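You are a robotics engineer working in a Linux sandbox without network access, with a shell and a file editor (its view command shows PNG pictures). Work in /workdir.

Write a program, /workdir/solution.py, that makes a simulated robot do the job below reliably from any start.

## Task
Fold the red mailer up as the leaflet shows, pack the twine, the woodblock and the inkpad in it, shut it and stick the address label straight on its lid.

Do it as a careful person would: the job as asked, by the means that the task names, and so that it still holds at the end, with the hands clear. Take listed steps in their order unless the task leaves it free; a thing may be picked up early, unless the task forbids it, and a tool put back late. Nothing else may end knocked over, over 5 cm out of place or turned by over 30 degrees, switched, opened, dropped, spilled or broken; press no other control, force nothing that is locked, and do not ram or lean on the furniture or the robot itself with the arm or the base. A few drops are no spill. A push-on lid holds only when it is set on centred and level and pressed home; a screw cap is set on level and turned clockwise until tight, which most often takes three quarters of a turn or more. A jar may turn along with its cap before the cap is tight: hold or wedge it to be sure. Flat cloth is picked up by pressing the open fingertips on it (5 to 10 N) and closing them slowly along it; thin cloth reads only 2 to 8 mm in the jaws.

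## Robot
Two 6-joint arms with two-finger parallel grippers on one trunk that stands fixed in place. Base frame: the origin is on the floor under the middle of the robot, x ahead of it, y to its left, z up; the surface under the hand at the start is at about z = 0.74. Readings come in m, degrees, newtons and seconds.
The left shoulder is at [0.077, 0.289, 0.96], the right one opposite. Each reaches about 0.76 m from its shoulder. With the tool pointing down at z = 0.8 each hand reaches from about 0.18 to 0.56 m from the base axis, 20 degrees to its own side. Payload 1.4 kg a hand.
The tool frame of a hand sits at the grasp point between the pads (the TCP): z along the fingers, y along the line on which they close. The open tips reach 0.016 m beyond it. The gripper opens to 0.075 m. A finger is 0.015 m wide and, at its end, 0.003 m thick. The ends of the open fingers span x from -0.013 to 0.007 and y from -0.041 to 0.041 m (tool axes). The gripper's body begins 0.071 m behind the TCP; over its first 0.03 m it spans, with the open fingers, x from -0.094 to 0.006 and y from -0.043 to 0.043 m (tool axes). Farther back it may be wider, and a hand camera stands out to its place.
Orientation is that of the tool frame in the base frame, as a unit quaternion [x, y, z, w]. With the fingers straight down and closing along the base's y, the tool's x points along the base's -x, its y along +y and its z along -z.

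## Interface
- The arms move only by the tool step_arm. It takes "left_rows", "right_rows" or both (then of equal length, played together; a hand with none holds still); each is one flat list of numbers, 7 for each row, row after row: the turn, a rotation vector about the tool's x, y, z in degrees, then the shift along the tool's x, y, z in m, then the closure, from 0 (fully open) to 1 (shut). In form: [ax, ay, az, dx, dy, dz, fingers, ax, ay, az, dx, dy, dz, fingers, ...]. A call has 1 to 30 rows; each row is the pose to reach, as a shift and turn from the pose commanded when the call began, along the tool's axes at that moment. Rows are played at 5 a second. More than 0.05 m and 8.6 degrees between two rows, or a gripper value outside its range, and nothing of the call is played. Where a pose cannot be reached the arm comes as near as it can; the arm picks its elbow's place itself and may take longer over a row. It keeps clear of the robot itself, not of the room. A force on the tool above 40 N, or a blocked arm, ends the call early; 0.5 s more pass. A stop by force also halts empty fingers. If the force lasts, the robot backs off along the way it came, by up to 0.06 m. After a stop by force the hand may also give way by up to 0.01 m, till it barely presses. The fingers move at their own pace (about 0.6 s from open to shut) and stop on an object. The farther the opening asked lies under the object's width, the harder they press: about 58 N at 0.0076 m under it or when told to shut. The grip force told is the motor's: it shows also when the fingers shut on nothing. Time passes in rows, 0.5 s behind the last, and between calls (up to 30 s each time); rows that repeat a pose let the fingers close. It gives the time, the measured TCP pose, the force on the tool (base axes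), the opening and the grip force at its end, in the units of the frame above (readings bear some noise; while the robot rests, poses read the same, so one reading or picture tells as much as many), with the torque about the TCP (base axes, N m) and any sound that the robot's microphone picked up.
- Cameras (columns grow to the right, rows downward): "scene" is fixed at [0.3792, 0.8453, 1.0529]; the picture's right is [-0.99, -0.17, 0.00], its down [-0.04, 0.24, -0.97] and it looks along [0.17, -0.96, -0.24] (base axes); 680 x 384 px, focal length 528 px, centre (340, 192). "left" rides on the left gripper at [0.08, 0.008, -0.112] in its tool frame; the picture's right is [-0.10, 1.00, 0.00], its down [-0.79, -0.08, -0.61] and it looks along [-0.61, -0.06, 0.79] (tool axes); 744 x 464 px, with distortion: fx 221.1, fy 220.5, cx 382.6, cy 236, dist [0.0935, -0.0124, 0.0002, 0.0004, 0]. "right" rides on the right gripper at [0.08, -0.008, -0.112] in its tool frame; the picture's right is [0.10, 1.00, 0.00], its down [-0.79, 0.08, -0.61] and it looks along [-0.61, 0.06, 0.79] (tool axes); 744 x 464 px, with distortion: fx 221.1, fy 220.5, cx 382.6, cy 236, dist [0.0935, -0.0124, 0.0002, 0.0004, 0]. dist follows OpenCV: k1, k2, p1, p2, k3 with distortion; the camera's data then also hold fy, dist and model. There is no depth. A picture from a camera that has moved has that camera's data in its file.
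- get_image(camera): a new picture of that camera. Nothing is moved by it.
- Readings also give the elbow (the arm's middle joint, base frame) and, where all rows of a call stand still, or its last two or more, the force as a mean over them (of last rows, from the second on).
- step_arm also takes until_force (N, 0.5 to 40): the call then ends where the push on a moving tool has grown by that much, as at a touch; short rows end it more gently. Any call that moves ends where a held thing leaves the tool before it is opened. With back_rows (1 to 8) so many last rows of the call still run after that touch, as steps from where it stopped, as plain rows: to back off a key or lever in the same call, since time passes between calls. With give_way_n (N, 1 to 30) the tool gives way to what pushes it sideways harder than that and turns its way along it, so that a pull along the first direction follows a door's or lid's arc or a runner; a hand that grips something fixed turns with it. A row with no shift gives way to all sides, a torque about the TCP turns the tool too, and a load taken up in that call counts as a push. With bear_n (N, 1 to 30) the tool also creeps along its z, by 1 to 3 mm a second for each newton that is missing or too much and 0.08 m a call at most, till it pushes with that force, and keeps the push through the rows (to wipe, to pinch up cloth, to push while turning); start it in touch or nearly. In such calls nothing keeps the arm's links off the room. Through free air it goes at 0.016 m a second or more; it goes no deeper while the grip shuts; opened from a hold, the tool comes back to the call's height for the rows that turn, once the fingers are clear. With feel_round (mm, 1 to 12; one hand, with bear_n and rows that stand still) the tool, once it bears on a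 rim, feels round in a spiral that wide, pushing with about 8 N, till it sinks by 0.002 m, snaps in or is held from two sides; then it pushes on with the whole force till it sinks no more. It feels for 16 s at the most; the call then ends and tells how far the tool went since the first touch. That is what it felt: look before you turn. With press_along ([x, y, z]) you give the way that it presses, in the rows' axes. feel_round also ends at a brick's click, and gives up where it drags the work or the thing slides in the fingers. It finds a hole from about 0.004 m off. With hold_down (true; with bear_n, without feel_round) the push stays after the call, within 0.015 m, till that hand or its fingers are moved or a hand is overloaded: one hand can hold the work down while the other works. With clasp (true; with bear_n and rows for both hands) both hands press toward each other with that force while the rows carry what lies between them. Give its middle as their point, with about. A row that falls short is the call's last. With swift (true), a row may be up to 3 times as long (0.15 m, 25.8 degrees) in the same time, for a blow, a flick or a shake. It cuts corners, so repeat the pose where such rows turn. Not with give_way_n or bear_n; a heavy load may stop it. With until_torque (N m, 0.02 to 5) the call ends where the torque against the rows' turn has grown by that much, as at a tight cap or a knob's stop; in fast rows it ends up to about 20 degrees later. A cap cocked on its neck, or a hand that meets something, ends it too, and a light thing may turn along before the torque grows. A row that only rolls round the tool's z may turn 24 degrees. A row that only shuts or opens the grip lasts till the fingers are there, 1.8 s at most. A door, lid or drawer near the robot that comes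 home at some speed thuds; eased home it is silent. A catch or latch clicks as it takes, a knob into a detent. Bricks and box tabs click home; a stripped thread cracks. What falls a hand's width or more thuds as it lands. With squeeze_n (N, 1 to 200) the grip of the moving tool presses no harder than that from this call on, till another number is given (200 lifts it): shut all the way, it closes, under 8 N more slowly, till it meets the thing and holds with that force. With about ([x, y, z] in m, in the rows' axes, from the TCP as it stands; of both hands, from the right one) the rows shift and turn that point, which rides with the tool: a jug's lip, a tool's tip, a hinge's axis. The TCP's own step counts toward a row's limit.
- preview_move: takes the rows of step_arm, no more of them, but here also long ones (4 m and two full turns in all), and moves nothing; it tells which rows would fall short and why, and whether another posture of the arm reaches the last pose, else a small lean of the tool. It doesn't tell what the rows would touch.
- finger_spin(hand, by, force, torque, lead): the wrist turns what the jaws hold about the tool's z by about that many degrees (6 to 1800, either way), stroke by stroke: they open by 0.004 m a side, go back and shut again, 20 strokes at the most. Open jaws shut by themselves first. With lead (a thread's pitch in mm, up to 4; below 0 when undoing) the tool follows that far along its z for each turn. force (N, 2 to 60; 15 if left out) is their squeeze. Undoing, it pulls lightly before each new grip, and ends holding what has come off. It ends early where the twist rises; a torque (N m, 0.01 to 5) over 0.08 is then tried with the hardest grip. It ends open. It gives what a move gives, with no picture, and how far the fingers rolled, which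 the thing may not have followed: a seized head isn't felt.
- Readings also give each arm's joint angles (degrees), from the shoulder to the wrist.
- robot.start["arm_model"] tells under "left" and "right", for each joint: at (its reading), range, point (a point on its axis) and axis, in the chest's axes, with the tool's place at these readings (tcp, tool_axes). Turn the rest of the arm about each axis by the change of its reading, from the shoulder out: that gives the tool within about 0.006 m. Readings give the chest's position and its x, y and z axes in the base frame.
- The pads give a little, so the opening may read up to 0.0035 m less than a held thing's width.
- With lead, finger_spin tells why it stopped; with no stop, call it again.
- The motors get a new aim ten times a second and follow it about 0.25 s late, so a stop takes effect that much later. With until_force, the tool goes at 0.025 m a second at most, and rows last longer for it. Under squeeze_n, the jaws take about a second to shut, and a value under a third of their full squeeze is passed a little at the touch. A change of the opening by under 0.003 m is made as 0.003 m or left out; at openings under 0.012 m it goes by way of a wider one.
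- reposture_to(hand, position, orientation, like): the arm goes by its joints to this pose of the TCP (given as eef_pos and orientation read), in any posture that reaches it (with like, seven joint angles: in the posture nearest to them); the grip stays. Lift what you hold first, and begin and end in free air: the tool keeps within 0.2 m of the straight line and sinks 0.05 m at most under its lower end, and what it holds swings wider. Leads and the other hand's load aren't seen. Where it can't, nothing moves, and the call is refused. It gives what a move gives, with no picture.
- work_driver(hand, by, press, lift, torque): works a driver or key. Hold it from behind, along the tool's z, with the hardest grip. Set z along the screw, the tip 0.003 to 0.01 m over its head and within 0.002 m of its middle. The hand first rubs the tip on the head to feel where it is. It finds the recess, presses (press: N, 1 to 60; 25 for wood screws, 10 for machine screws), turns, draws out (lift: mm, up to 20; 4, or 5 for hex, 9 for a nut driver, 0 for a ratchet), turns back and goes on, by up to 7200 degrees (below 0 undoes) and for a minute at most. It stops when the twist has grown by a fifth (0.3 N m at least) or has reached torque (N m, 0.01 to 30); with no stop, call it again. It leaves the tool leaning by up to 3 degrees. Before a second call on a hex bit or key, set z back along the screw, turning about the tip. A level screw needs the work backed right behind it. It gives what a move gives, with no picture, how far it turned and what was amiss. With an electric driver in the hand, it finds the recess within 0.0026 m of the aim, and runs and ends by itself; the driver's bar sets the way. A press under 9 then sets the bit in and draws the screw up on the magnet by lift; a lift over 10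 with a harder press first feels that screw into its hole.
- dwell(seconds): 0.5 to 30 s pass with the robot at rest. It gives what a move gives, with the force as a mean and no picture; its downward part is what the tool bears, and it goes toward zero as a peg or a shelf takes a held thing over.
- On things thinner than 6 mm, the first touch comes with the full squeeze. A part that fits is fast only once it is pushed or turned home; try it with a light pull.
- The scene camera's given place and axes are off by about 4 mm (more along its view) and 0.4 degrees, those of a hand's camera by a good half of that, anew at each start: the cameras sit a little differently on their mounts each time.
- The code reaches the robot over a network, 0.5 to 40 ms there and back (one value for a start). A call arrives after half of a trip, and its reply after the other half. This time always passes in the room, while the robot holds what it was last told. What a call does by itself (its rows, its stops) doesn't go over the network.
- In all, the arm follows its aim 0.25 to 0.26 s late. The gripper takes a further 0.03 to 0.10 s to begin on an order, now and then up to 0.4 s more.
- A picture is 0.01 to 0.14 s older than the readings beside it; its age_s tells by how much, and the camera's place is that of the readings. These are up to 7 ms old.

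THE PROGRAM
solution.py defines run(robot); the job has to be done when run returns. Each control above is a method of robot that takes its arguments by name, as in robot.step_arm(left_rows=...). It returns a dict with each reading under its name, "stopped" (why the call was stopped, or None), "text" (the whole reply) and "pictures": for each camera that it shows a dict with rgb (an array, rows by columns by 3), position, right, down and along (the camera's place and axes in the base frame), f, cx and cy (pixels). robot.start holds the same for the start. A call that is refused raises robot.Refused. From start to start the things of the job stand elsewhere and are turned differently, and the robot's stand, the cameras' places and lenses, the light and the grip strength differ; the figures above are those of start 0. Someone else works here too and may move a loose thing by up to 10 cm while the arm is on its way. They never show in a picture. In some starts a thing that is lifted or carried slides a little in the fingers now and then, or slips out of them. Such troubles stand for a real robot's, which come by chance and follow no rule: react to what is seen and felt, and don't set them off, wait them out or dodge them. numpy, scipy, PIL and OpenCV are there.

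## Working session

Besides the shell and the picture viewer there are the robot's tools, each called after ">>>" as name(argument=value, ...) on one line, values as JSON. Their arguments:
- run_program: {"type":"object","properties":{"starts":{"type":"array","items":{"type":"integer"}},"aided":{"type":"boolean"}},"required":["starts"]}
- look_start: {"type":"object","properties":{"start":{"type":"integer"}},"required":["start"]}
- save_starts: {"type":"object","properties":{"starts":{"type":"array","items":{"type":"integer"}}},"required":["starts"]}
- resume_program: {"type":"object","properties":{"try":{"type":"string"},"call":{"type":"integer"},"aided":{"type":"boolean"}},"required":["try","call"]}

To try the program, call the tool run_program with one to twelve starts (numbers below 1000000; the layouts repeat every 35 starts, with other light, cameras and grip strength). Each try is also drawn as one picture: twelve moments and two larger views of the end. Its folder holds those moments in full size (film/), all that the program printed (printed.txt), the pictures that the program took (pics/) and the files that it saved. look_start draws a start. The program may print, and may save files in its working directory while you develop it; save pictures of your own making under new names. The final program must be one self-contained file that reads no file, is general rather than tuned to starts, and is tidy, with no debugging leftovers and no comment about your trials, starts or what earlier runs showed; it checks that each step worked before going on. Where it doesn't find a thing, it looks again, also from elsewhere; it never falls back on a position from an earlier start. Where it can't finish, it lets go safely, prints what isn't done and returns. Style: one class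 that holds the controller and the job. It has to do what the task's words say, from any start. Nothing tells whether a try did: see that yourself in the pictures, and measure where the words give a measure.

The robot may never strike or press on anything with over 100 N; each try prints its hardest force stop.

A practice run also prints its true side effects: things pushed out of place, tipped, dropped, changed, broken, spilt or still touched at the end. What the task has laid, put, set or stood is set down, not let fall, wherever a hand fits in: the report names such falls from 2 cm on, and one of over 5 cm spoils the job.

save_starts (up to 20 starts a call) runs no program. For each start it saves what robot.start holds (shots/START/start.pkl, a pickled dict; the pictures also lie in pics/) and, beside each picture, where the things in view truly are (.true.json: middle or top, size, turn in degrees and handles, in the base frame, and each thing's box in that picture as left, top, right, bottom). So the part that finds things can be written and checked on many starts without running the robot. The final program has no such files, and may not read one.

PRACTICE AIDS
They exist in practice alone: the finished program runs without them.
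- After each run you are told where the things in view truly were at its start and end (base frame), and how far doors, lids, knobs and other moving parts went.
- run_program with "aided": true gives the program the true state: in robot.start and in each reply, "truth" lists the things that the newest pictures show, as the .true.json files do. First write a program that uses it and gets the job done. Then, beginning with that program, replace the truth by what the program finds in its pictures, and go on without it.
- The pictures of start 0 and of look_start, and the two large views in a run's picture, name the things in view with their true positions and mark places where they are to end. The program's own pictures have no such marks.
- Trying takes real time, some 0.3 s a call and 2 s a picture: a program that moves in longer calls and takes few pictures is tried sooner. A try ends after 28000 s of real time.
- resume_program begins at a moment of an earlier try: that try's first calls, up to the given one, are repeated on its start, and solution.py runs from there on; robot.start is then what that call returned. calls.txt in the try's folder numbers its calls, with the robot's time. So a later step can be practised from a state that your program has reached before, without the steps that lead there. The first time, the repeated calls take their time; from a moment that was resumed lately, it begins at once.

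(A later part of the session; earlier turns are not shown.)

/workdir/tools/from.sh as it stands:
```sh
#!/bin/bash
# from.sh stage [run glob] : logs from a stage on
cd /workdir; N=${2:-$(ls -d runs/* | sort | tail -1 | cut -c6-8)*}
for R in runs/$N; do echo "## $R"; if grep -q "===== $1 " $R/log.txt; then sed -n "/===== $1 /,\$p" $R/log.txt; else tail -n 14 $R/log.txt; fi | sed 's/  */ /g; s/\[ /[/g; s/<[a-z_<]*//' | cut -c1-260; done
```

>>> run_program(starts=[4,8,16,17,19,21,22,23,24,26], aided=true)

```text
start 4: the program ran to its end; ended at 770 s after 499 calls; force stops 1, the hardest at 40 N; side effects: kit label is still touched; picture: runs/073_start4/film.png
truly, at the start (base frame, m): red mailer middle [0.32, -0.044, 0.741], turned -15.0 degrees; twine middle [0.479, 0.327, 0.749], turned -108.0 degrees; red mailer inside top [0.321, -0.04, 0.743], turned -15.0 degrees; woodblock middle [0.35, 0.345, 0.749], turned -159.0 degrees; inkpad middle [0.571, 0.112, 0.749], turned -79.0 degrees; address label middle [0.246, -0.386, 0.815], turned -96.0 degrees; red mailer left lid wing middle [0.268, 0.146, 0.741], turned to 0.0 degrees (shut 90.0, open 0.0); red mailer lid middle [0.363, 0.12, 0.741], turned to -0.0 degrees (shut 90.0, open 0.0); red mailer tuck flap middle [0.383, 0.198, 0.741], turned to -0.0 degrees (shut 90.0, open 0.0); red mailer left back ear middle [0.235, 0.065, 0.741], turned to 0.0 degrees (shut 90.0, open 0.0); red mailer back wall middle [0.342, 0.039, 0.741], turned to -0.0 degrees (shut 90.0, open 0.0); red mailer right lid wing middle [0.458, 0.096, 0.741], turned to 0.0 degrees (shut 90.0, open 0.0); red mailer left front ear middle [0.193, -0.098, 0.741], turned to -0.0 degrees (shut 90.0, open 0.0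); red mailer front wall middle [0.299, -0.126, 0.741], turned to 0.0 degrees (shut 90.0, open 0.0); red mailer left outer wall middle [0.207, -0.014, 0.741], turned to -0.0 degrees (shut 90.0, open 0.0); red mailer right back ear middle [0.448, 0.01, 0.741], turned to 0.0 degrees (shut 90.0, open 0.0)
truly, at the end (base frame, m): red mailer middle [0.44, -0.006, 0.741], turned -96.0 degrees; address label middle [0.443, -0.03, 0.809], turned -96.0 degrees; red mailer lid middle [0.44, -0.006, 0.797], turned to 91.3 degrees (shut 90.0, open 0.0); red mailer tuck flap middle [0.386, -0.001, 0.769], turned to 88.3 degrees (shut 90.0, open 0.0); red mailer front wall middle [0.383, -0.001, 0.77], turned to 89.3 degrees (shut 90.0, open 0.0); red mailer right wall top middle [0.431, -0.091, 0.8], turned to 81.1 degrees (shut 90.0, open 0.0); red mailer right lid wing middle [0.433, -0.079, 0.776], turned to 101.9 degrees (shut 90.0, open 0.0); red mailer right front ear middle [0.399, -0.088, 0.769], turned to 89.5 degrees (shut 90.0, open 0.0); red mailer right inner wall middle [0.431, -0.087, 0.772], turned to 98.1 degrees (shut 90.0, open 0.0); red mailer left wall top middle [0.448, 0.079, 0.8], turned to 80.7 degrees (shut 90.0, open 0.0); red mailer right outer wall middle [0.431, -0.094, 0.771], turned to 89.6 degrees (shut 90.0, open 0.0); red mailer back wall middle [0.495, -0.012, 0.771], turned to 91.1 degrees (shut 90.0, open 0.0); red mailer left lid wing middle [0.447, 0.065, 0.777], turned to 103.3 degrees (shut 90.0, open 0.0); red mailer left inner wall middle [0.448, 0.075, 0.772], turned to 98.5 degrees (shut 90.0, open 0.0); red mailer left outer wall middle [0.448, 0.082, 0.771], turned to 89.6 degrees (shut 90.0, open 0.0); red mailer left front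 ear middle [0.416, 0.082, 0.769], turned to 89.5 degrees (shut 90.0, open 0.0)
truly, parts that move: red mailer left lid wing turns from 90 (shut) to 0 (open) degrees: 0 at the start, 0 to 172 on the way, 103.3 at the end; red mailer lid turns from 90 (shut) to 0 (open) degrees: -0 at the start, -43.5 to 91.3 on the way, 91.3 at the end; red mailer tuck flap turns from 90 (shut) to 0 (open) degrees: -0 at the start, -19.8 to 116 on the way, 88.3 at the end; red mailer left back ear turns from 90 (shut) to 0 (open) degrees: 0 at the start, -59.9 to 171.9 on the way, 89.5 at the end; red mailer back wall turns from 90 (shut) to 0 (open) degrees: -0 at the start, -0.1 to 157.2 on the way, 91.1 at the end; red mailer right lid wing turns from 90 (shut) to 0 (open) degrees: 0 at the start, -0.8 to 172 on the way, 101.9 at the end; red mailer left front ear turns from 90 (shut) to 0 (open) degrees: -0 at the start, -48.3 to 166.7 on the way, 89.5 at the end; red mailer front wall turns from 90 (shut) to 0 (open) degrees: 0 at the start, 0 to 154.2 on the way, 89.3 at the end

start 8: the program ran to its end; ended at 490 s after 326 calls; force stops 0; side effects: kit box right side is still touched; kit box right inner is still touched; kit box left side is still touched; kit box left inner is still touched; picture: runs/073_start8/film.png
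truly, at the start (base frame, m): red mailer middle [0.47, -0.074, 0.741], turned -114.0 degrees; twine middle [0.405, 0.149, 0.749], turned -34.0 degrees; red mailer inside top [0.474, -0.075, 0.743], turned -114.0 degrees; woodblock middle [0.574, 0.284, 0.749], turned -128.0 degrees; inkpad middle [0.771, 0.209, 0.749], turned 106.0 degrees; address label middle [0.645, -0.359, 0.815], turned -66.0 degrees; red mailer right front ear middle [0.349, -0.14, 0.741], turned to -0.0 degrees (shut 90.0, open 0.0); red mailer right outer wall middle [0.422, -0.181, 0.741], turned to -0.0 degrees (shut 90.0, open 0.0); red mailer right wall top middle [0.409, -0.211, 0.741], turned to 0.0 degrees (shut 90.0, open 0.0); red mailer front wall middle [0.392, -0.039, 0.741], turned to 0.0 degrees (shut 90.0, open 0.0); red mailer right inner wall middle [0.396, -0.24, 0.741], turned to 0.0 degrees (shut 90.0, open 0.0); red mailer left front ear middle [0.438, 0.061, 0.741], turned to -0.0 degrees (shut 90.0, open 0.0); red mailer right back ear middle [0.503, -0.208, 0.741], turned to 0.0 degrees (shut 90.0, open 0.0); red mailer left outer wall middle [0.518, 0.034, 0.741], turned to -0.0 degrees (shut 90.0, open 0.0); red mailer left wall top middle [0.531, 0.063, 0.741], turned to 0.0 degrees (shut 90.0, open 0.0); red mailer back wall middle [0.548, -0.108, 0.741], turned to -0.0 degrees (shut 90.0, open 0.0)
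truly, at the end (base frame, m): red mailer middle [0.447, -0.042, 0.741], turned -99.0 degrees; twine middle [0.379, 0.296, 0.749], turned 86.0 degrees; woodblock middle [0.574, 0.284, 0.749], turned -128.0 degrees; inkpad middle [0.771, 0.209, 0.749], turned 106.0 degrees; address label middle [0.645, -0.359, 0.815], turned -66.0 degrees; red mailer left inner wall middle [0.46, 0.039, 0.772], turned to 102.2 degrees (shut 90.0, open 0.0); red mailer right inner wall middle [0.434, -0.123, 0.772], turned to 95.5 degrees (shut 90.0, open 0.0); red mailer right outer wall middle [0.432, -0.129, 0.771], turned to 89.7 degrees (shut 90.0, open 0.0); red mailer left outer wall middle [0.462, 0.045, 0.771], turned to 89.8 degrees (shut 90.0, open 0.0); red mailer left front ear middle [0.429, 0.047, 0.77], turned to 89.5 degrees (shut 90.0, open 0.0); red mailer right front ear middle [0.401, -0.121, 0.77], turned to 89.5 degrees (shut 90.0, open 0.0); red mailer right wall top middle [0.433, -0.126, 0.8], turned to 85.0 degrees (shut 90.0, open 0.0); red mailer left wall top middle [0.461, 0.042, 0.8], turned to 78.2 degrees (shut 90.0, open 0.0); red mailer right back ear middle [0.465, -0.131, 0.77], turned to 89.5 degrees (shut 90.0, open 0.0); red mailer left back ear middle [0.493, 0.036, 0.77], turned to 89.5 degrees (shut 90.0, open 0.0); red mailer front wall middle [0.39, -0.033, 0.77], turned to 88.0 degrees (shut 90.0, open 0.0)
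truly, parts that move: red mailer right front ear turns from 90 (shut) to 0 (open) degrees: -0 at the start, -46.3 to 163.5 on the way, 89.5 at the end; red mailer right outer wall turns from 90 (shut) to 0 (open) degrees: -0 at the start, -0 to 90.4 on the way, 89.7 at the end; red mailer right wall top turns from 90 (shut) to 0 (open) degrees: 0 at the start, -0.1 to 99.5 on the way, 85 at the end; red mailer front wall turns from 90 (shut) to 0 (open) degrees: 0 at the start, 0 to 153.6 on the way, 88 at the end; red mailer right inner wall turns from 90 (shut) to 0 (open) degrees: 0 at the start, 0 to 109.5 on the way, 95.5 at the end; red mailer left front ear turns from 90 (shut) to 0 (open) degrees: -0 at the start, -46.3 to 161.2 on the way, 89.5 at the end; red mailer right back ear turns from 90 (shut) to 0 (open) degrees: 0 at the start, -54.6 to 165.4 on the way, 89.5 at the end; red mailer left outer wall turns from 90 (shut) to 0 (open) degrees: -0 at the start, -0.7 to 90.4 on the way, 89.8 at the end

start 16: the program ran to its end; ended at 776 s after 480 calls; force stops 0; side effects: none; picture: runs/073_start16/film.png
truly, at the start (base frame, m): red mailer middle [0.421, -0.114, 0.741], turned -118.0 degrees; twine middle [0.291, 0.216, 0.749], turned 23.0 degrees; red mailer inside top [0.425, -0.116, 0.743], turned -118.0 degrees; woodblock middle [0.367, 0.164, 0.749], turned -63.0 degrees; inkpad middle [0.473, 0.184, 0.749], turned -129.0 degrees; address label middle [0.555, -0.447, 0.815], turned -78.0 degrees; red mailer right front ear middle [0.295, -0.172, 0.741], turned to -0.0 degrees (shut 90.0, open 0.0); red mailer front wall middle [0.346, -0.074, 0.741], turned to 0.0 degrees (shut 90.0, open 0.0); red mailer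 right outer wall middle [0.366, -0.218, 0.741], turned to -0.0 degrees (shut 90.0, open 0.0); red mailer right wall top middle [0.351, -0.247, 0.741], turned to 0.0 degrees (shut 90.0, open 0.0); red mailer right inner wall middle [0.336, -0.275, 0.741], turned to 0.0 degrees (shut 90.0, open 0.0); red mailer right back ear middle [0.444, -0.251, 0.741], turned to 0.0 degrees (shut 90.0, open 0.0); red mailer left front ear middle [0.398, 0.022, 0.741], turned to -0.0 degrees (shut 90.0, open 0.0); red mailer back wall middle [0.497, -0.154, 0.741], turned to -0.0 degrees (shut 90.0, open 0.0); red mailer left outer wall middle [0.476, -0.01, 0.741], turned to -0.0 degrees (shut 90.0, open 0.0); red mailer left wall top middle [0.491, 0.018, 0.741], turned to 0.0 degrees (shut 90.0, open 0.0)
truly, at the end (base frame, m): address label middle [0.426, -0.037, 0.799], turned -95.0 degrees; red mailer lid middle [0.428, -0.018, 0.797], turned to 91.3 degrees (shut 90.0, open 0.0); red mailer right wall top middle [0.42, -0.103, 0.8], turned to 81.7 degrees (shut 90.0, open 0.0); red mailer back wall middle [0.483, -0.024, 0.771], turned to 91.1 degrees (shut 90.0, open 0.0); red mailer right lid wing middle [0.421, -0.091, 0.776], turned to 102.0 degrees (shut 90.0, open 0.0); red mailer right inner wall middle [0.42, -0.099, 0.772], turned to 97.5 degrees (shut 90.0, open 0.0); red mailer front wall middle [0.371, -0.013, 0.77], turned to 89.3 degrees (shut 90.0, open 0.0); red mailer tuck flap middle [0.374, -0.013, 0.769], turned to 88.2 degrees (shut 90.0, open 0.0); red mailer right outer wall middle [0.42, -0.107, 0.771], turned to 89.6 degrees (shut 90.0, open 0.0); red mailer right front ear middle [0.388, -0.1, 0.769], turned to 89.5 degrees (shut 90.0, open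 0.0); red mailer left lid wing middle [0.435, 0.053, 0.776], turned to 103.3 degrees (shut 90.0, open 0.0); red mailer left wall top middle [0.435, 0.066, 0.8], turned to 79.7 degrees (shut 90.0, open 0.0); red mailer left inner wall middle [0.435, 0.063, 0.772], turned to 99.4 degrees (shut 90.0, open 0.0); red mailer left outer wall middle [0.436, 0.07, 0.771], turned to 89.6 degrees (shut 90.0, open 0.0); red mailer left front ear middle [0.404, 0.069, 0.769], turned to 89.5 degrees (shut 90.0, open 0.0); leaflet middle [0.823, -0.139, 0.873], turned -98.0 degrees
truly, parts that move: red mailer right front ear turns from 90 (shut) to 0 (open) degrees: -0 at the start, -34.4 to 170 on the way, 89.5 at the end; red mailer front wall turns from 90 (shut) to 0 (open) degrees: 0 at the start, 0 to 150.6 on the way, 89.3 at the end; red mailer right outer wall turns from 90 (shut) to 0 (open) degrees: -0 at the start, -0 to 90.6 on the way, 89.6 at the end; red mailer right wall top turns from 90 (shut) to 0 (open) degrees: 0 at the start, -0.1 to 93 on the way, 81.7 at the end; red mailer right inner wall turns from 90 (shut) to 0 (open) degrees: 0 at the start, 0 to 109.8 on the way, 97.5 at the end; red mailer right back ear turns from 90 (shut) to 0 (open) degrees: 0 at the start, -37.9 to 160.5 on the way, 89.5 at the end; red mailer left front ear turns from 90 (shut) to 0 (open) degrees: -0 at the start, -34.4 to 166 on the way, 89.5 at the end; red mailer back wall turns from 90 (shut) to 0 (open) degrees: -0 at the start, -0.1 to 151.3 on the way, 91.1 at the end

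start 17: the program ran to its end; ended at 765 s after 490 calls; force stops 0; side effects: none; picture: runs/073_start17/film.png
truly, at the start (base frame, m): red mailer middle [0.494, -0.114, 0.741], turned 107.0 degrees; twine middle [0.336, 0.066, 0.749], turned -17.0 degrees; red mailer inside top [0.49, -0.116, 0.743], turned 107.0 degrees; woodblock middle [0.423, 0.191, 0.749], turned 118.0 degrees; inkpad middle [0.584, 0.113, 0.749], turned -151.0 degrees; address label middle [0.429, -0.405, 0.815], turned -119.0 degrees; red mailer lid middle [0.332, -0.164, 0.741], turned to -0.0 degrees (shut 90.0, open 0.0); red mailer left lid wing middle [0.36, -0.258, 0.741], turned to 0.0 degrees (shut 90.0, open 0.0); red mailer tuck flap middle [0.256, -0.187, 0.741], turned to -0.0 degrees (shut 90.0, open 0.0); red mailer back wall middle [0.412, -0.139, 0.741], turned to -0.0 degrees (shut 90.0, open 0.0); red mailer left back ear middle [0.446, -0.244, 0.741], turned to 0.0 degrees (shut 90.0, open 0.0); red mailer right lid wing middle [0.303, -0.07, 0.741], turned to 0.0 degrees (shut 90.0, open 0.0); red mailer right back ear middle [0.382, -0.034, 0.741], turned to 0.0 degrees (shut 90.0, open 0.0); red mailer left outer wall middle [0.529, -0.227, 0.741], turned to -0.0 degrees (shut 90.0, open 0.0); red mailer left wall top middle [0.538, -0.258, 0.741], turned to 0.0 degrees (shut 90.0, open 0.0); red mailer left inner wall middle [0.547, -0.288, 0.741], turned to 0.0 degrees (shut 90.0, open 0.0)
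truly, at the end (base frame, m): address label middle [0.427, -0.042, 0.799], turned -94.0 degrees; label feeder middle [0.467, -0.426, 0.777], turned -118.0 degrees; red mailer right wall top middle [0.423, -0.106, 0.8], turned to 77.3 degrees (shut 90.0, open 0.0); red mailer right outer wall middle [0.423, -0.11, 0.771], turned to 89.7 degrees (shut 90.0, open 0.0); red mailer right inner wall middle [0.423, -0.103, 0.772], turned to 101.8 degrees (shut 90.0, open 0.0); red mailer left wall top middle [0.433, 0.064, 0.8], turned to 77.9 degrees (shut 90.0, open 0.0); red mailer left outer wall middle [0.433, 0.067, 0.771], turned to 89.6 degrees (shut 90.0, open 0.0); red mailer left inner wall middle [0.433, 0.06, 0.772], turned to 101.2 degrees (shut 90.0, open 0.0); red mailer front wall middle [0.371, -0.018, 0.77], turned to 89.4 degrees (shut 90.0, open 0.0); red mailer lid middle [0.429, -0.021, 0.797], turned to 91.5 degrees (shut 90.0, open 0.0); folded red t-shirt middle [0.495, -0.645, 0.771], turned -89.0 degrees; folded red t-shirt middle [0.505, -0.641, 0.75], turned -91.0 degrees
truly, parts that move: red mailer lid turns from 90 (shut) to 0 (open) degrees: -0 at the start, -31.7 to 91.5 on the way, 91.5 at the end; red mailer left lid wing turns from 90 (shut) to 0 (open) degrees: 0 at the start, 0 to 172 on the way, 103.3 at the end; red mailer tuck flap turns from 90 (shut) to 0 (open) degrees: -0 at the start, -18.9 to 116 on the way, 88 at the end; red mailer back wall turns from 90 (shut) to 0 (open) degrees: -0 at the start, -0.1 to 149.4 on the way, 90.9 at the end; red mailer left back ear turns from 90 (shut) to 0 (open) degrees: 0 at the start, -11.9 to 169.5 on the way, 89.5 at the end; red mailer right lid wing turns from 90 (shut) to 0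 (open) degrees: 0 at the start, -1.5 to 172 on the way, 102 at the end; red mailer right back ear turns from 90 (shut) to 0 (open) degrees: 0 at the start, -30.8 to 154.5 on the way, 89.5 at the end; red mailer left outer wall turns from 90 (shut) to 0 (open) degrees: -0 at the start, -0 to 90.6 on the way, 89.6 at the end

start 19: the program ran to its end; ended at 617 s after 394 calls; force stops 0; side effects: none; picture: runs/073_start19/film.png
truly, at the start (base frame, m): red mailer middle [0.275, -0.028, 0.741], turned -83.0 degrees; twine middle [0.472, 0.225, 0.749], turned 43.0 degrees; red mailer inside top [0.279, -0.027, 0.743], turned -83.0 degrees; woodblock middle [0.217, 0.26, 0.749], turned 157.0 degrees; inkpad middle [0.586, 0.168, 0.749], turned 124.0 degrees; address label middle [0.444, -0.318, 0.815], turned -82.0 degrees; red mailer right back ear middle [0.372, -0.126, 0.741], turned to 0.0 degrees (shut 90.0, open 0.0); red mailer right outer wall middle [0.29, -0.144, 0.741], turned to -0.0 degrees (shut 90.0, open 0.0); red mailer back wall middle [0.36, -0.017, 0.741], turned to -0.0 degrees (shut 90.0, open 0.0); red mailer right wall top middle [0.294, -0.177, 0.741], turned to 0.0 degrees (shut 90.0, open 0.0); red mailer left inner wall middle [0.252, 0.152, 0.741], turned to 0.0 degrees (shut 90.0, open 0.0); red mailer left back ear middle [0.345, 0.092, 0.741], turned to 0.0 degrees (shut 90.0, open 0.0); red mailer left wall top middle [0.256, 0.121, 0.741], turned to 0.0 degrees (shut 90.0, open 0.0); red mailer right inner wall middle [0.298, -0.208, 0.741], turned to 0.0 degrees (shut 90.0, open 0.0); red mailer right lid wing middle [0.456, -0.104, 0.741], turned to 0.0 degrees (shut 90.0, open 0.0); red mailer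 right front ear middle [0.205, -0.147, 0.741], turned to -0.0 degrees (shut 90.0, open 0.0)
truly, at the end (base frame, m): red mailer middle [0.429, -0.015, 0.741], turned -105.0 degrees; twine middle [0.447, -0.04, 0.752], turned 97.0 degrees; woodblock middle [0.245, 0.26, 0.749], turned 89.0 degrees; inkpad middle [0.586, 0.168, 0.749], turned 124.0 degrees; address label middle [0.444, -0.318, 0.815], turned -82.0 degrees; red mailer left lid wing middle [0.528, 0.06, 0.852], turned to 0.2 degrees (shut 90.0, open 0.0); red mailer tuck flap middle [0.53, -0.042, 0.926], turned to 1.0 degrees (shut 90.0, open 0.0); red mailer lid middle [0.503, -0.034, 0.851], turned to -19.8 degrees (shut 90.0, open 0.0); red mailer left wall top middle [0.451, 0.068, 0.8], turned to 80.7 degrees (shut 90.0, open 0.0); red mailer left outer wall middle [0.451, 0.071, 0.771], turned to 89.6 degrees (shut 90.0, open 0.0); red mailer left inner wall middle [0.45, 0.064, 0.772], turned to 98.5 degrees (shut 90.0, open 0.0); red mailer back wall middle [0.484, -0.029, 0.771], turned to 89.1 degrees (shut 90.0, open 0.0); label feeder middle [0.486, -0.312, 0.777], turned -82.0 degrees; leaflet middle [0.759, -0.119, 0.873], turned -108.0 degrees; red mailer right lid wing middle [0.478, -0.129, 0.852], turned to -0.0 degrees (shut 90.0, open 0.0); red mailer right wall top middle [0.407, -0.097, 0.8], turned to 82.6 degrees (shut 90.0, open 0.0)
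truly, parts that move: red mailer right back ear turns from 90 (shut) to 0 (open) degrees: 0 at the start, -66.6 to 165.9 on the way, 89.5 at the end; red mailer right outer wall turns from 90 (shut) to 0 (open) degrees: -0 at the start, -0.1 to 90.4 on the way, 89.6 at the end; red mailer back wall turns from 90 (shut) to 0 (open) degrees: -0 at the start, -0.1 to 159.4 on the way, 89.1 at the end; red mailer right wall top turns from 90 (shut) to 0 (open) degrees: 0 at the start, 0 to 99.5 on the way, 82.6 at the end; red mailer left inner wall turns from 90 (shut) to 0 (open) degrees: 0 at the start, 0 to 109.7 on the way, 98.5 at the end; red mailer left back ear turns from 90 (shut) to 0 (open) degrees: 0 at the start, -66.6 to 172 on the way, 89.6 at the end; red mailer left wall top turns from 90 (shut) to 0 (open) degrees: 0 at the start, 0 to 98.9 on the way, 80.7 at the end; red mailer right inner wall turns from 90 (shut) to 0 (open) degrees: 0 at the start, 0 to 107.5 on the way, 96.6 at the end

start 21: the program ran to its end; ended at 816 s after 526 calls; force stops 0; side effects: none; picture: runs/073_start21/film.png
truly, at the start (base frame, m): red mailer middle [0.371, -0.085, 0.741], turned 70.0 degrees; twine middle [0.549, 0.146, 0.749], turned -103.0 degrees; red mailer inside top [0.368, -0.083, 0.743], turned 70.0 degrees; woodblock middle [0.333, 0.173, 0.749], turned 78.0 degrees; inkpad middle [0.579, 0.226, 0.749], turned 177.0 degrees; address label middle [0.515, -0.388, 0.815], turned -55.0 degrees; red mailer left outer wall middle [0.33, -0.195, 0.741], turned to -0.0 degrees (shut 90.0, open 0.0); red mailer left wall top middle [0.319, -0.225, 0.741], turned to 0.0 degrees (shut 90.0, open 0.0); red mailer left front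 ear middle [0.412, -0.217, 0.741], turned to -0.0 degrees (shut 90.0, open 0.0); red mailer left inner wall middle [0.308, -0.255, 0.741], turned to 0.0 degrees (shut 90.0, open 0.0); red mailer left back ear middle [0.254, -0.158, 0.741], turned to 0.0 degrees (shut 90.0, open 0.0); red mailer front wall middle [0.451, -0.115, 0.741], turned to 0.0 degrees (shut 90.0, open 0.0); red mailer back wall middle [0.291, -0.055, 0.741], turned to -0.0 degrees (shut 90.0, open 0.0); red mailer left lid wing middle [0.177, -0.117, 0.741], turned to 0.0 degrees (shut 90.0, open 0.0); red mailer right outer wall middle [0.412, 0.025, 0.741], turned to -0.0 degrees (shut 90.0, open 0.0); red mailer right front ear middle [0.489, -0.011, 0.741], turned to -0.0 degrees (shut 90.0, open 0.0)
truly, at the end (base frame, m): address label middle [0.444, -0.021, 0.799], turned -68.0 degrees; label feeder middle [0.55, -0.363, 0.777], turned -55.0 degrees; red mailer left wall top middle [0.404, 0.073, 0.8], turned to 80.1 degrees (shut 90.0, open 0.0); red mailer left outer wall middle [0.403, 0.076, 0.771], turned to 89.6 degrees (shut 90.0, open 0.0); red mailer left inner wall middle [0.405, 0.07, 0.772], turned to 99.1 degrees (shut 90.0, open 0.0); folded red t-shirt middle [0.395, -0.645, 0.771], turned -89.0 degrees; red mailer right inner wall middle [0.466, -0.081, 0.773], turned to 102.1 degrees (shut 90.0, open 0.0); folded red t-shirt middle [0.405, -0.641, 0.75], turned -91.0 degrees; red mailer front wall middle [0.383, -0.027, 0.77], turned to 89.4 degrees (shut 90.0, open 0.0); red mailer lid middle [0.436, -0.006, 0.797], turned to 91.5 degrees (shut 90.0, open 0.0); red mailer back wall middle [0.488, 0.015, 0.771], turned to 90.9 degrees (shut 90.0, open 0.0)
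truly, parts that move: red mailer left outer wall turns from 90 (shut) to 0 (open) degrees: -0 at the start, -0 to 90.5 on the way, 89.6 at the end; red mailer left wall top turns from 90 (shut) to 0 (open) degrees: 0 at the start, 0 to 87.5 on the way, 80.1 at the end; red mailer left front ear turns from 90 (shut) to 0 (open) degrees: -0 at the start, -35.3 to 166.2 on the way, 89.5 at the end; red mailer left inner wall turns from 90 (shut) to 0 (open) degrees: 0 at the start, 0 to 110.8 on the way, 99.1 at the end; red mailer left back ear turns from 90 (shut) to 0 (open) degrees: 0 at the start, -11.6 to 167.1 on the way, 89.5 at the end; red mailer front wall turns from 90 (shut) to 0 (open) degrees: 0 at the start, 0 to 150.8 on the way, 89.4 at the end; red mailer back wall turns from 90 (shut) to 0 (open) degrees: -0 at the start, -0.1 to 149.2 on the way, 90.9 at the end; red mailer left lid wing turns from 90 (shut) to 0 (open) degrees: 0 at the start, 0 to 172 on the way, 103.3 at the end

start 22: the program ran to its end; ended at 730 s after 460 calls; force stops 0; side effects: none; picture: runs/073_start22/film.png
truly, at the start (base frame, m): red mailer middle [0.468, -0.117, 0.741], turned -4.0 degrees; twine middle [0.611, 0.224, 0.749], turned 1.0 degrees; red mailer inside top [0.468, -0.113, 0.743], turned -4.0 degrees; woodblock middle [0.327, 0.157, 0.749], turned -15.0 degrees; inkpad middle [0.365, 0.245, 0.749], turned 68.0 degrees; address label middle [0.458, -0.44, 0.815], turned -90.0 degrees; red mailer left lid wing middle [0.381, 0.059, 0.741], turned to 0.0 degrees (shut 90.0, open 0.0); red mailer left back ear middle [0.364, -0.026, 0.741], turned to 0.0 degrees (shut 90.0, open 0.0); red mailer lid middle [0.479, 0.052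, 0.741], turned to -0.0 degrees (shut 90.0, open 0.0); red mailer tuck flap middle [0.484, 0.132, 0.741], turned to -0.0 degrees (shut 90.0, open 0.0); red mailer back wall middle [0.473, -0.031, 0.741], turned to -0.0 degrees (shut 90.0, open 0.0); red mailer left inner wall middle [0.287, -0.106, 0.741], turned to 0.0 degrees (shut 90.0, open 0.0); red mailer left wall top middle [0.318, -0.108, 0.741], turned to 0.0 degrees (shut 90.0, open 0.0); red mailer left outer wall middle [0.351, -0.11, 0.741], turned to -0.0 degrees (shut 90.0, open 0.0); red mailer right lid wing middle [0.577, 0.047, 0.741], turned to 0.0 degrees (shut 90.0, open 0.0); label feeder middle [0.501, -0.44, 0.777], turned -90.0 degrees
truly, at the end (base frame, m): address label middle [0.424, -0.06, 0.799], turned -94.0 degrees; label feeder middle [0.501, -0.44, 0.777], turned -90.0 degrees; red mailer right wall top middle [0.421, -0.123, 0.8], turned to 82.0 degrees (shut 90.0, open 0.0); red mailer right outer wall middle [0.421, -0.126, 0.771], turned to 89.6 degrees (shut 90.0, open 0.0); red mailer right inner wall middle [0.422, -0.119, 0.772], turned to 97.2 degrees (shut 90.0, open 0.0); red mailer left wall top middle [0.432, 0.047, 0.8], turned to 80.9 degrees (shut 90.0, open 0.0); red mailer front wall middle [0.37, -0.034, 0.77], turned to 89.4 degrees (shut 90.0, open 0.0); red mailer lid middle [0.427, -0.038, 0.797], turned to 91.5 degrees (shut 90.0, open 0.0); red mailer left outer wall middle [0.432, 0.051, 0.771], turned to 89.6 degrees (shut 90.0, open 0.0); folded red t-shirt middle [0.445, -0.695, 0.771], turned -89.0 degrees; folded red t-shirt middle [0.455, -0.691, 0.75], turned -91.0 degrees
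truly, parts that move: red mailer left lid wing turns from 90 (shut) to 0 (open) degrees: 0 at the start, -0.1 to 172 on the way, 103.3 at the end; red mailer left back ear turns from 90 (shut) to 0 (open) degrees: 0 at the start, -51.2 to 172 on the way, 89.5 at the end; red mailer lid turns from 90 (shut) to 0 (open) degrees: -0 at the start, -39.9 to 91.5 on the way, 91.5 at the end; red mailer tuck flap turns from 90 (shut) to 0 (open) degrees: -0 at the start, -18.3 to 116 on the way, 88 at the end; red mailer back wall turns from 90 (shut) to 0 (open) degrees: -0 at the start, -0.1 to 154.8 on the way, 90.9 at the end; red mailer left inner wall turns from 90 (shut) to 0 (open) degrees: 0 at the start, 0 to 107 on the way, 98.3 at the end; red mailer left wall top turns from 90 (shut) to 0 (open) degrees: 0 at the start, 0 to 99.1 on the way, 80.9 at the end; red mailer left outer wall turns from 90 (shut) to 0 (open) degrees: -0 at the start, -0 to 90.4 on the way, 89.6 at the end

start 23: the program ran to its end; ended at 823 s after 528 calls; force stops 0; side effects: none; picture: runs/073_start23/film.png
truly, at the start (base frame, m): red mailer middle [0.37, -0.074, 0.741], turned -170.0 degrees; twine middle [0.336, 0.198, 0.749], turned -93.0 degrees; red mailer inside top [0.371, -0.077, 0.743], turned -170.0 degrees; woodblock middle [0.476, 0.176, 0.749], turned -18.0 degrees; inkpad middle [0.448, 0.288, 0.749], turned 175.0 degrees; address label middle [0.438, -0.411, 0.815], turned -72.0 degrees; red mailer back wall middle [0.386, -0.158, 0.741], turned to -0.0 degrees (shut 90.0, open 0.0); red mailer right back ear middle [0.278, -0.176, 0.741], turned to 0.0 degrees (shut 90.0, open 0.0); red mailer lid middle [0.401, -0.24, 0.741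], turned to -0.0 degrees (shut 90.0, open 0.0); red mailer right lid wing middle [0.304, -0.259, 0.741], turned to 0.0 degrees (shut 90.0, open 0.0); red mailer right outer wall middle [0.255, -0.095, 0.741], turned to -0.0 degrees (shut 90.0, open 0.0); red mailer right wall top middle [0.223, -0.101, 0.741], turned to 0.0 degrees (shut 90.0, open 0.0); red mailer left back ear middle [0.494, -0.136, 0.741], turned to 0.0 degrees (shut 90.0, open 0.0); red mailer tuck flap middle [0.415, -0.319, 0.741], turned to -0.0 degrees (shut 90.0, open 0.0); red mailer left lid wing middle [0.498, -0.223, 0.741], turned to 0.0 degrees (shut 90.0, open 0.0); red mailer left outer wall middle [0.486, -0.052, 0.741], turned to -0.0 degrees (shut 90.0, open 0.0)
truly, at the end (base frame, m): address label middle [0.447, -0.011, 0.799], turned -66.0 degrees; label feeder middle [0.479, -0.398, 0.777], turned -72.0 degrees; red mailer left wall top middle [0.404, 0.082, 0.8], turned to 81.4 degrees (shut 90.0, open 0.0); red mailer left outer wall middle [0.403, 0.085, 0.771], turned to 89.6 degrees (shut 90.0, open 0.0); red mailer left inner wall middle [0.406, 0.078, 0.772], turned to 97.8 degrees (shut 90.0, open 0.0); folded red t-shirt middle [0.345, -0.645, 0.771], turned -89.0 degrees; red mailer right wall top middle [0.473, -0.074, 0.8], turned to 81.4 degrees (shut 90.0, open 0.0); folded red t-shirt middle [0.355, -0.641, 0.75], turned -91.0 degrees; red mailer right inner wall middle [0.471, -0.071, 0.772], turned to 97.8 degrees (shut 90.0, open 0.0); red mailer front wall middle [0.386, -0.019, 0.77], turned to 89.4 degrees (shut 90.0, open 0.0); red mailer lid middle [0.439, 0.004, 0.797], turned to 91.5 degrees (shut 90.0, open 0.0)
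truly, parts that move: red mailer back wall turns from 90 (shut) to 0 (open) degrees: -0 at the start, -0.1 to 158 on the way, 90.9 at the end; red mailer right back ear turns from 90 (shut) to 0 (open) degrees: 0 at the start, -62.1 to 164.3 on the way, 89.5 at the end; red mailer lid turns from 90 (shut) to 0 (open) degrees: -0 at the start, -44.7 to 91.5 on the way, 91.5 at the end; red mailer right lid wing turns from 90 (shut) to 0 (open) degrees: 0 at the start, -1.2 to 172 on the way, 102 at the end; red mailer right outer wall turns from 90 (shut) to 0 (open) degrees: -0 at the start, -0 to 90.5 on the way, 89.6 at the end; red mailer right wall top turns from 90 (shut) to 0 (open) degrees: 0 at the start, 0 to 99.2 on the way, 81.4 at the end; red mailer left back ear turns from 90 (shut) to 0 (open) degrees: 0 at the start, -62.1 to 172 on the way, 89.5 at the end; red mailer tuck flap turns from 90 (shut) to 0 (open) degrees: -0 at the start, -20.4 to 116 on the way, 88 at the end

start 24: the program ran to its end; ended at 779 s after 483 calls; force stops 0; side effects: none; picture: runs/073_start24/film.png
truly, at the start (base frame, m): red mailer middle [0.405, 0.137, 0.741], turned -126.0 degrees; twine middle [0.354, 0.357, 0.749], turned -175.0 degrees; red mailer inside top [0.409, 0.135, 0.743], turned -126.0 degrees; woodblock middle [0.438, 0.339, 0.749], turned 27.0 degrees; inkpad middle [0.654, 0.29, 0.749], turned 146.0 degrees; address label middle [0.334, -0.224, 0.815], turned -119.0 degrees; red mailer right inner wall middle [0.298, -0.009, 0.741], turned to 0.0 degrees (shut 90.0, open 0.0); red mailer right wall top middle [0.317, 0.016, 0.741], turned to 0.0 degrees (shut 90.0, open 0.0); red mailer right outer wall middle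 [0.336, 0.042, 0.741], turned to -0.0 degrees (shut 90.0, open 0.0); red mailer right front ear middle [0.273, 0.098, 0.741], turned to -0.0 degrees (shut 90.0, open 0.0); red mailer right back ear middle [0.408, -0.001, 0.741], turned to 0.0 degrees (shut 90.0, open 0.0); red mailer left front ear middle [0.402, 0.275, 0.741], turned to -0.0 degrees (shut 90.0, open 0.0); label feeder middle [0.372, -0.245, 0.777], turned -119.0 degrees; red mailer front wall middle [0.337, 0.187, 0.741], turned to 0.0 degrees (shut 90.0, open 0.0); red mailer right lid wing middle [0.485, -0.043, 0.741], turned to 0.0 degrees (shut 90.0, open 0.0); red mailer back wall middle [0.475, 0.086, 0.741], turned to -0.0 degrees (shut 90.0, open 0.0)
truly, at the end (base frame, m): address label middle [0.447, -0.047, 0.799], turned -95.0 degrees; label feeder middle [0.372, -0.245, 0.777], turned -119.0 degrees; red mailer right wall top middle [0.44, -0.11, 0.8], turned to 81.6 degrees (shut 90.0, open 0.0); red mailer right outer wall middle [0.439, -0.113, 0.771], turned to 89.6 degrees (shut 90.0, open 0.0); red mailer right inner wall middle [0.44, -0.106, 0.772], turned to 97.6 degrees (shut 90.0, open 0.0); folded red t-shirt middle [0.445, -0.595, 0.771], turned -89.0 degrees; folded red t-shirt middle [0.455, -0.59, 0.75], turned -91.0 degrees; red mailer left wall top middle [0.454, 0.06, 0.8], turned to 81.9 degrees (shut 90.0, open 0.0); red mailer left outer wall middle [0.455, 0.063, 0.771], turned to 89.6 degrees (shut 90.0, open 0.0); red mailer front wall middle [0.39, -0.02, 0.77], turned to 89.4 degrees (shut 90.0, open 0.0); red mailer lid middle [0.448, -0.025, 0.797], turned to 91.5 degrees (shut 90.0, open 0.0)
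truly, parts that move: red mailer right inner wall turns from 90 (shut) to 0 (open) degrees: 0 at the start, 0 to 105.5 on the way, 97.6 at the end; red mailer right wall top turns from 90 (shut) to 0 (open) degrees: 0 at the start, 0 to 99.6 on the way, 81.6 at the end; red mailer right outer wall turns from 90 (shut) to 0 (open) degrees: -0 at the start, -0 to 90.4 on the way, 89.6 at the end; red mailer right front ear turns from 90 (shut) to 0 (open) degrees: -0 at the start, -48.4 to 160.2 on the way, 89.5 at the end; red mailer right back ear turns from 90 (shut) to 0 (open) degrees: 0 at the start, -61.3 to 168.1 on the way, 89.5 at the end; red mailer left front ear turns from 90 (shut) to 0 (open) degrees: -0 at the start, -48.4 to 162.7 on the way, 89.5 at the end; red mailer front wall turns from 90 (shut) to 0 (open) degrees: 0 at the start, 0 to 154.1 on the way, 89.4 at the end; red mailer right lid wing turns from 90 (shut) to 0 (open) degrees: 0 at the start, -0.9 to 172 on the way, 102 at the end

start 26: the program ran to its end; ended at 830 s after 500 calls; force stops 0; side effects: none; picture: runs/073_start26/film.png
truly, at the start (base frame, m): red mailer middle [0.421, 0.083, 0.741], turned -61.0 degrees; twine middle [0.221, 0.311, 0.749], turned 142.0 degrees; red mailer inside top [0.424, 0.085, 0.743], turned -61.0 degrees; woodblock middle [0.43, 0.366, 0.749], turned 90.0 degrees; inkpad middle [0.431, 0.291, 0.749], turned -20.0 degrees; address label middle [0.505, -0.259, 0.815], turned -63.0 degrees; red mailer front wall middle [0.346, 0.041, 0.741], turned to 0.0 degrees (shut 90.0, open 0.0); red mailer left inner wall middle [0.332, 0.241, 0.741], turned to 0.0 degrees (shut 90.0, open 0.0); red mailer left wall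 top middle [0.347, 0.213, 0.741], turned to 0.0 degrees (shut 90.0, open 0.0); red mailer right front ear middle [0.401, -0.054, 0.741], turned to -0.0 degrees (shut 90.0, open 0.0); red mailer left back ear middle [0.44, 0.22, 0.741], turned to 0.0 degrees (shut 90.0, open 0.0); red mailer left front ear middle [0.293, 0.137, 0.741], turned to -0.0 degrees (shut 90.0, open 0.0); red mailer left outer wall middle [0.363, 0.185, 0.741], turned to -0.0 degrees (shut 90.0, open 0.0); red mailer left lid wing middle [0.521, 0.252, 0.741], turned to 0.0 degrees (shut 90.0, open 0.0); red mailer right outer wall middle [0.478, -0.02, 0.741], turned to -0.0 degrees (shut 90.0, open 0.0); red mailer right wall top middle [0.494, -0.048, 0.741], turned to 0.0 degrees (shut 90.0, open 0.0)
truly, at the end (base frame, m): address label middle [0.432, -0.047, 0.799], turned -94.0 degrees; folded red t-shirt middle [0.395, -0.545, 0.771], turned -89.0 degrees; folded red t-shirt middle [0.405, -0.541, 0.75], turned -91.0 degrees; red mailer right wall top middle [0.424, -0.11, 0.8], turned to 81.1 degrees (shut 90.0, open 0.0); red mailer right outer wall middle [0.424, -0.114, 0.771], turned to 89.6 degrees (shut 90.0, open 0.0); label feeder middle [0.544, -0.24, 0.777], turned -63.0 degrees; red mailer left wall top middle [0.436, 0.06, 0.8], turned to 82.7 degrees (shut 90.0, open 0.0); red mailer left outer wall middle [0.436, 0.063, 0.771], turned to 89.6 degrees (shut 90.0, open 0.0); red mailer left inner wall middle [0.435, 0.056, 0.772], turned to 96.5 degrees (shut 90.0, open 0.0); red mailer front wall middle [0.373, -0.022, 0.77], turned to 89.4 degrees (shut 90.0, open 0.0); red mailer lid middle [0.43, -0.026, 0.797], turned to 91.5 degrees (shut 90.0, open 0.0)
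truly, parts that move: red mailer front wall turns from 90 (shut) to 0 (open) degrees: 0 at the start, 0 to 151.3 on the way, 89.4 at the end; red mailer left inner wall turns from 90 (shut) to 0 (open) degrees: 0 at the start, 0 to 107.1 on the way, 96.5 at the end; red mailer left wall top turns from 90 (shut) to 0 (open) degrees: 0 at the start, 0 to 99.2 on the way, 82.7 at the end; red mailer right front ear turns from 90 (shut) to 0 (open) degrees: -0 at the start, -37.5 to 158.4 on the way, 89.5 at the end; red mailer left back ear turns from 90 (shut) to 0 (open) degrees: 0 at the start, -35.4 to 171.9 on the way, 89.5 at the end; red mailer left front ear turns from 90 (shut) to 0 (open) degrees: -0 at the start, -37.5 to 163.7 on the way, 89.5 at the end; red mailer left outer wall turns from 90 (shut) to 0 (open) degrees: -0 at the start, -0 to 90.5 on the way, 89.6 at the end; red mailer left lid wing turns from 90 (shut) to 0 (open) degrees: 0 at the start, -0.4 to 172 on the way, 103.3 at the end
```

```bash
cd /workdir && ls runs | tail -15 && bash tools/from.sh 12 073_start4 | tail -60
```

```text
068_start9
069_start20
070_start20
071_start20
072_start20
073_start16
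073_start17
073_start19
073_start21
073_start22
073_start23
073_start24
073_start26
073_start4
073_start8
## runs/073_start4
[693] ===== 12 stick the label on real 1523
[704] seen label 0.89 [248 -386] err [2 1] 0 z815 tilt0
[704] label plan (np.float64(-0.001), (180, -50, 30), np.float64(0.06), np.float64(-65.0))
[715] shoved [-1 25 -8] [-18.8, 0.6, 10.5]
[719] seen label 0.89 [297 -391] err [1 -0] 0 z815 tilt0
[719] label plan (np.float64(0.012), (180, 0, 30), np.float64(0.06), np.float64(-96.0))
[729] shoved [-1 31 -10] [-17.9, 1.4, 5.5]
[733] seen label 0.89 [355 -399] err [1 -2] 0 z815 tilt0
[733] label plan (np.float64(0.02), (180, 0, 30), np.float64(0.0), np.float64(-96.0))
[742] seen label 0.86 [356 -396] err [2 1] 0 z815 tilt0
[747] pinched: |r [395 -70 87] F[-0 1 1] g0.3/54
[747] pinch [1 -23 13] 41
[750] peeled: |r [395 -92 178] F[-1 -1 -2] g0.3/53
[760] laid: |box [440 -6 -96 0] |r [19 -26 68] F[1 0 1] g0.3/53
[760] dabs 0.018
 !![768] left hand out of reach, : row 22 (row 22: the arm would meet the other arm; short by 0.024 m and 2.0 degrees) press
 !![770] left hand out of reach, : row 1 (row 1: the arm would meet the other arm; short by 0.022 m and 2.0 degrees) press
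 !![770] left hand out of reach, : row 1 (row 1: the arm would meet the other arm; short by 0.021 m and 2.0 degrees) press
[770] EXC Trouble('the left hand is held up on its way') ['lay_label: self.press(LEFT, self.dabs([(0, 0.016)], away)[0], 7)', 'press: self.go(hand, raised(tip, 0.012))', 'go: raise Trouble(f"the {hand} hand is held up on its way")']
[770] END real 1623: front 89 back 91 lid 91 tuck 88 Lfe 90 Louter 90 Ltop 81 Linner 98 Lwing 103 Rfe 90 Router 90 Rtop 81 Rinner 98 Rwing 102 
 rel twi [19 21 12] 22 t0 woo [-30 -8 12] -90 t0 ink [23 -31 12] -89 t0 add [24 5 69] 0 t4
```

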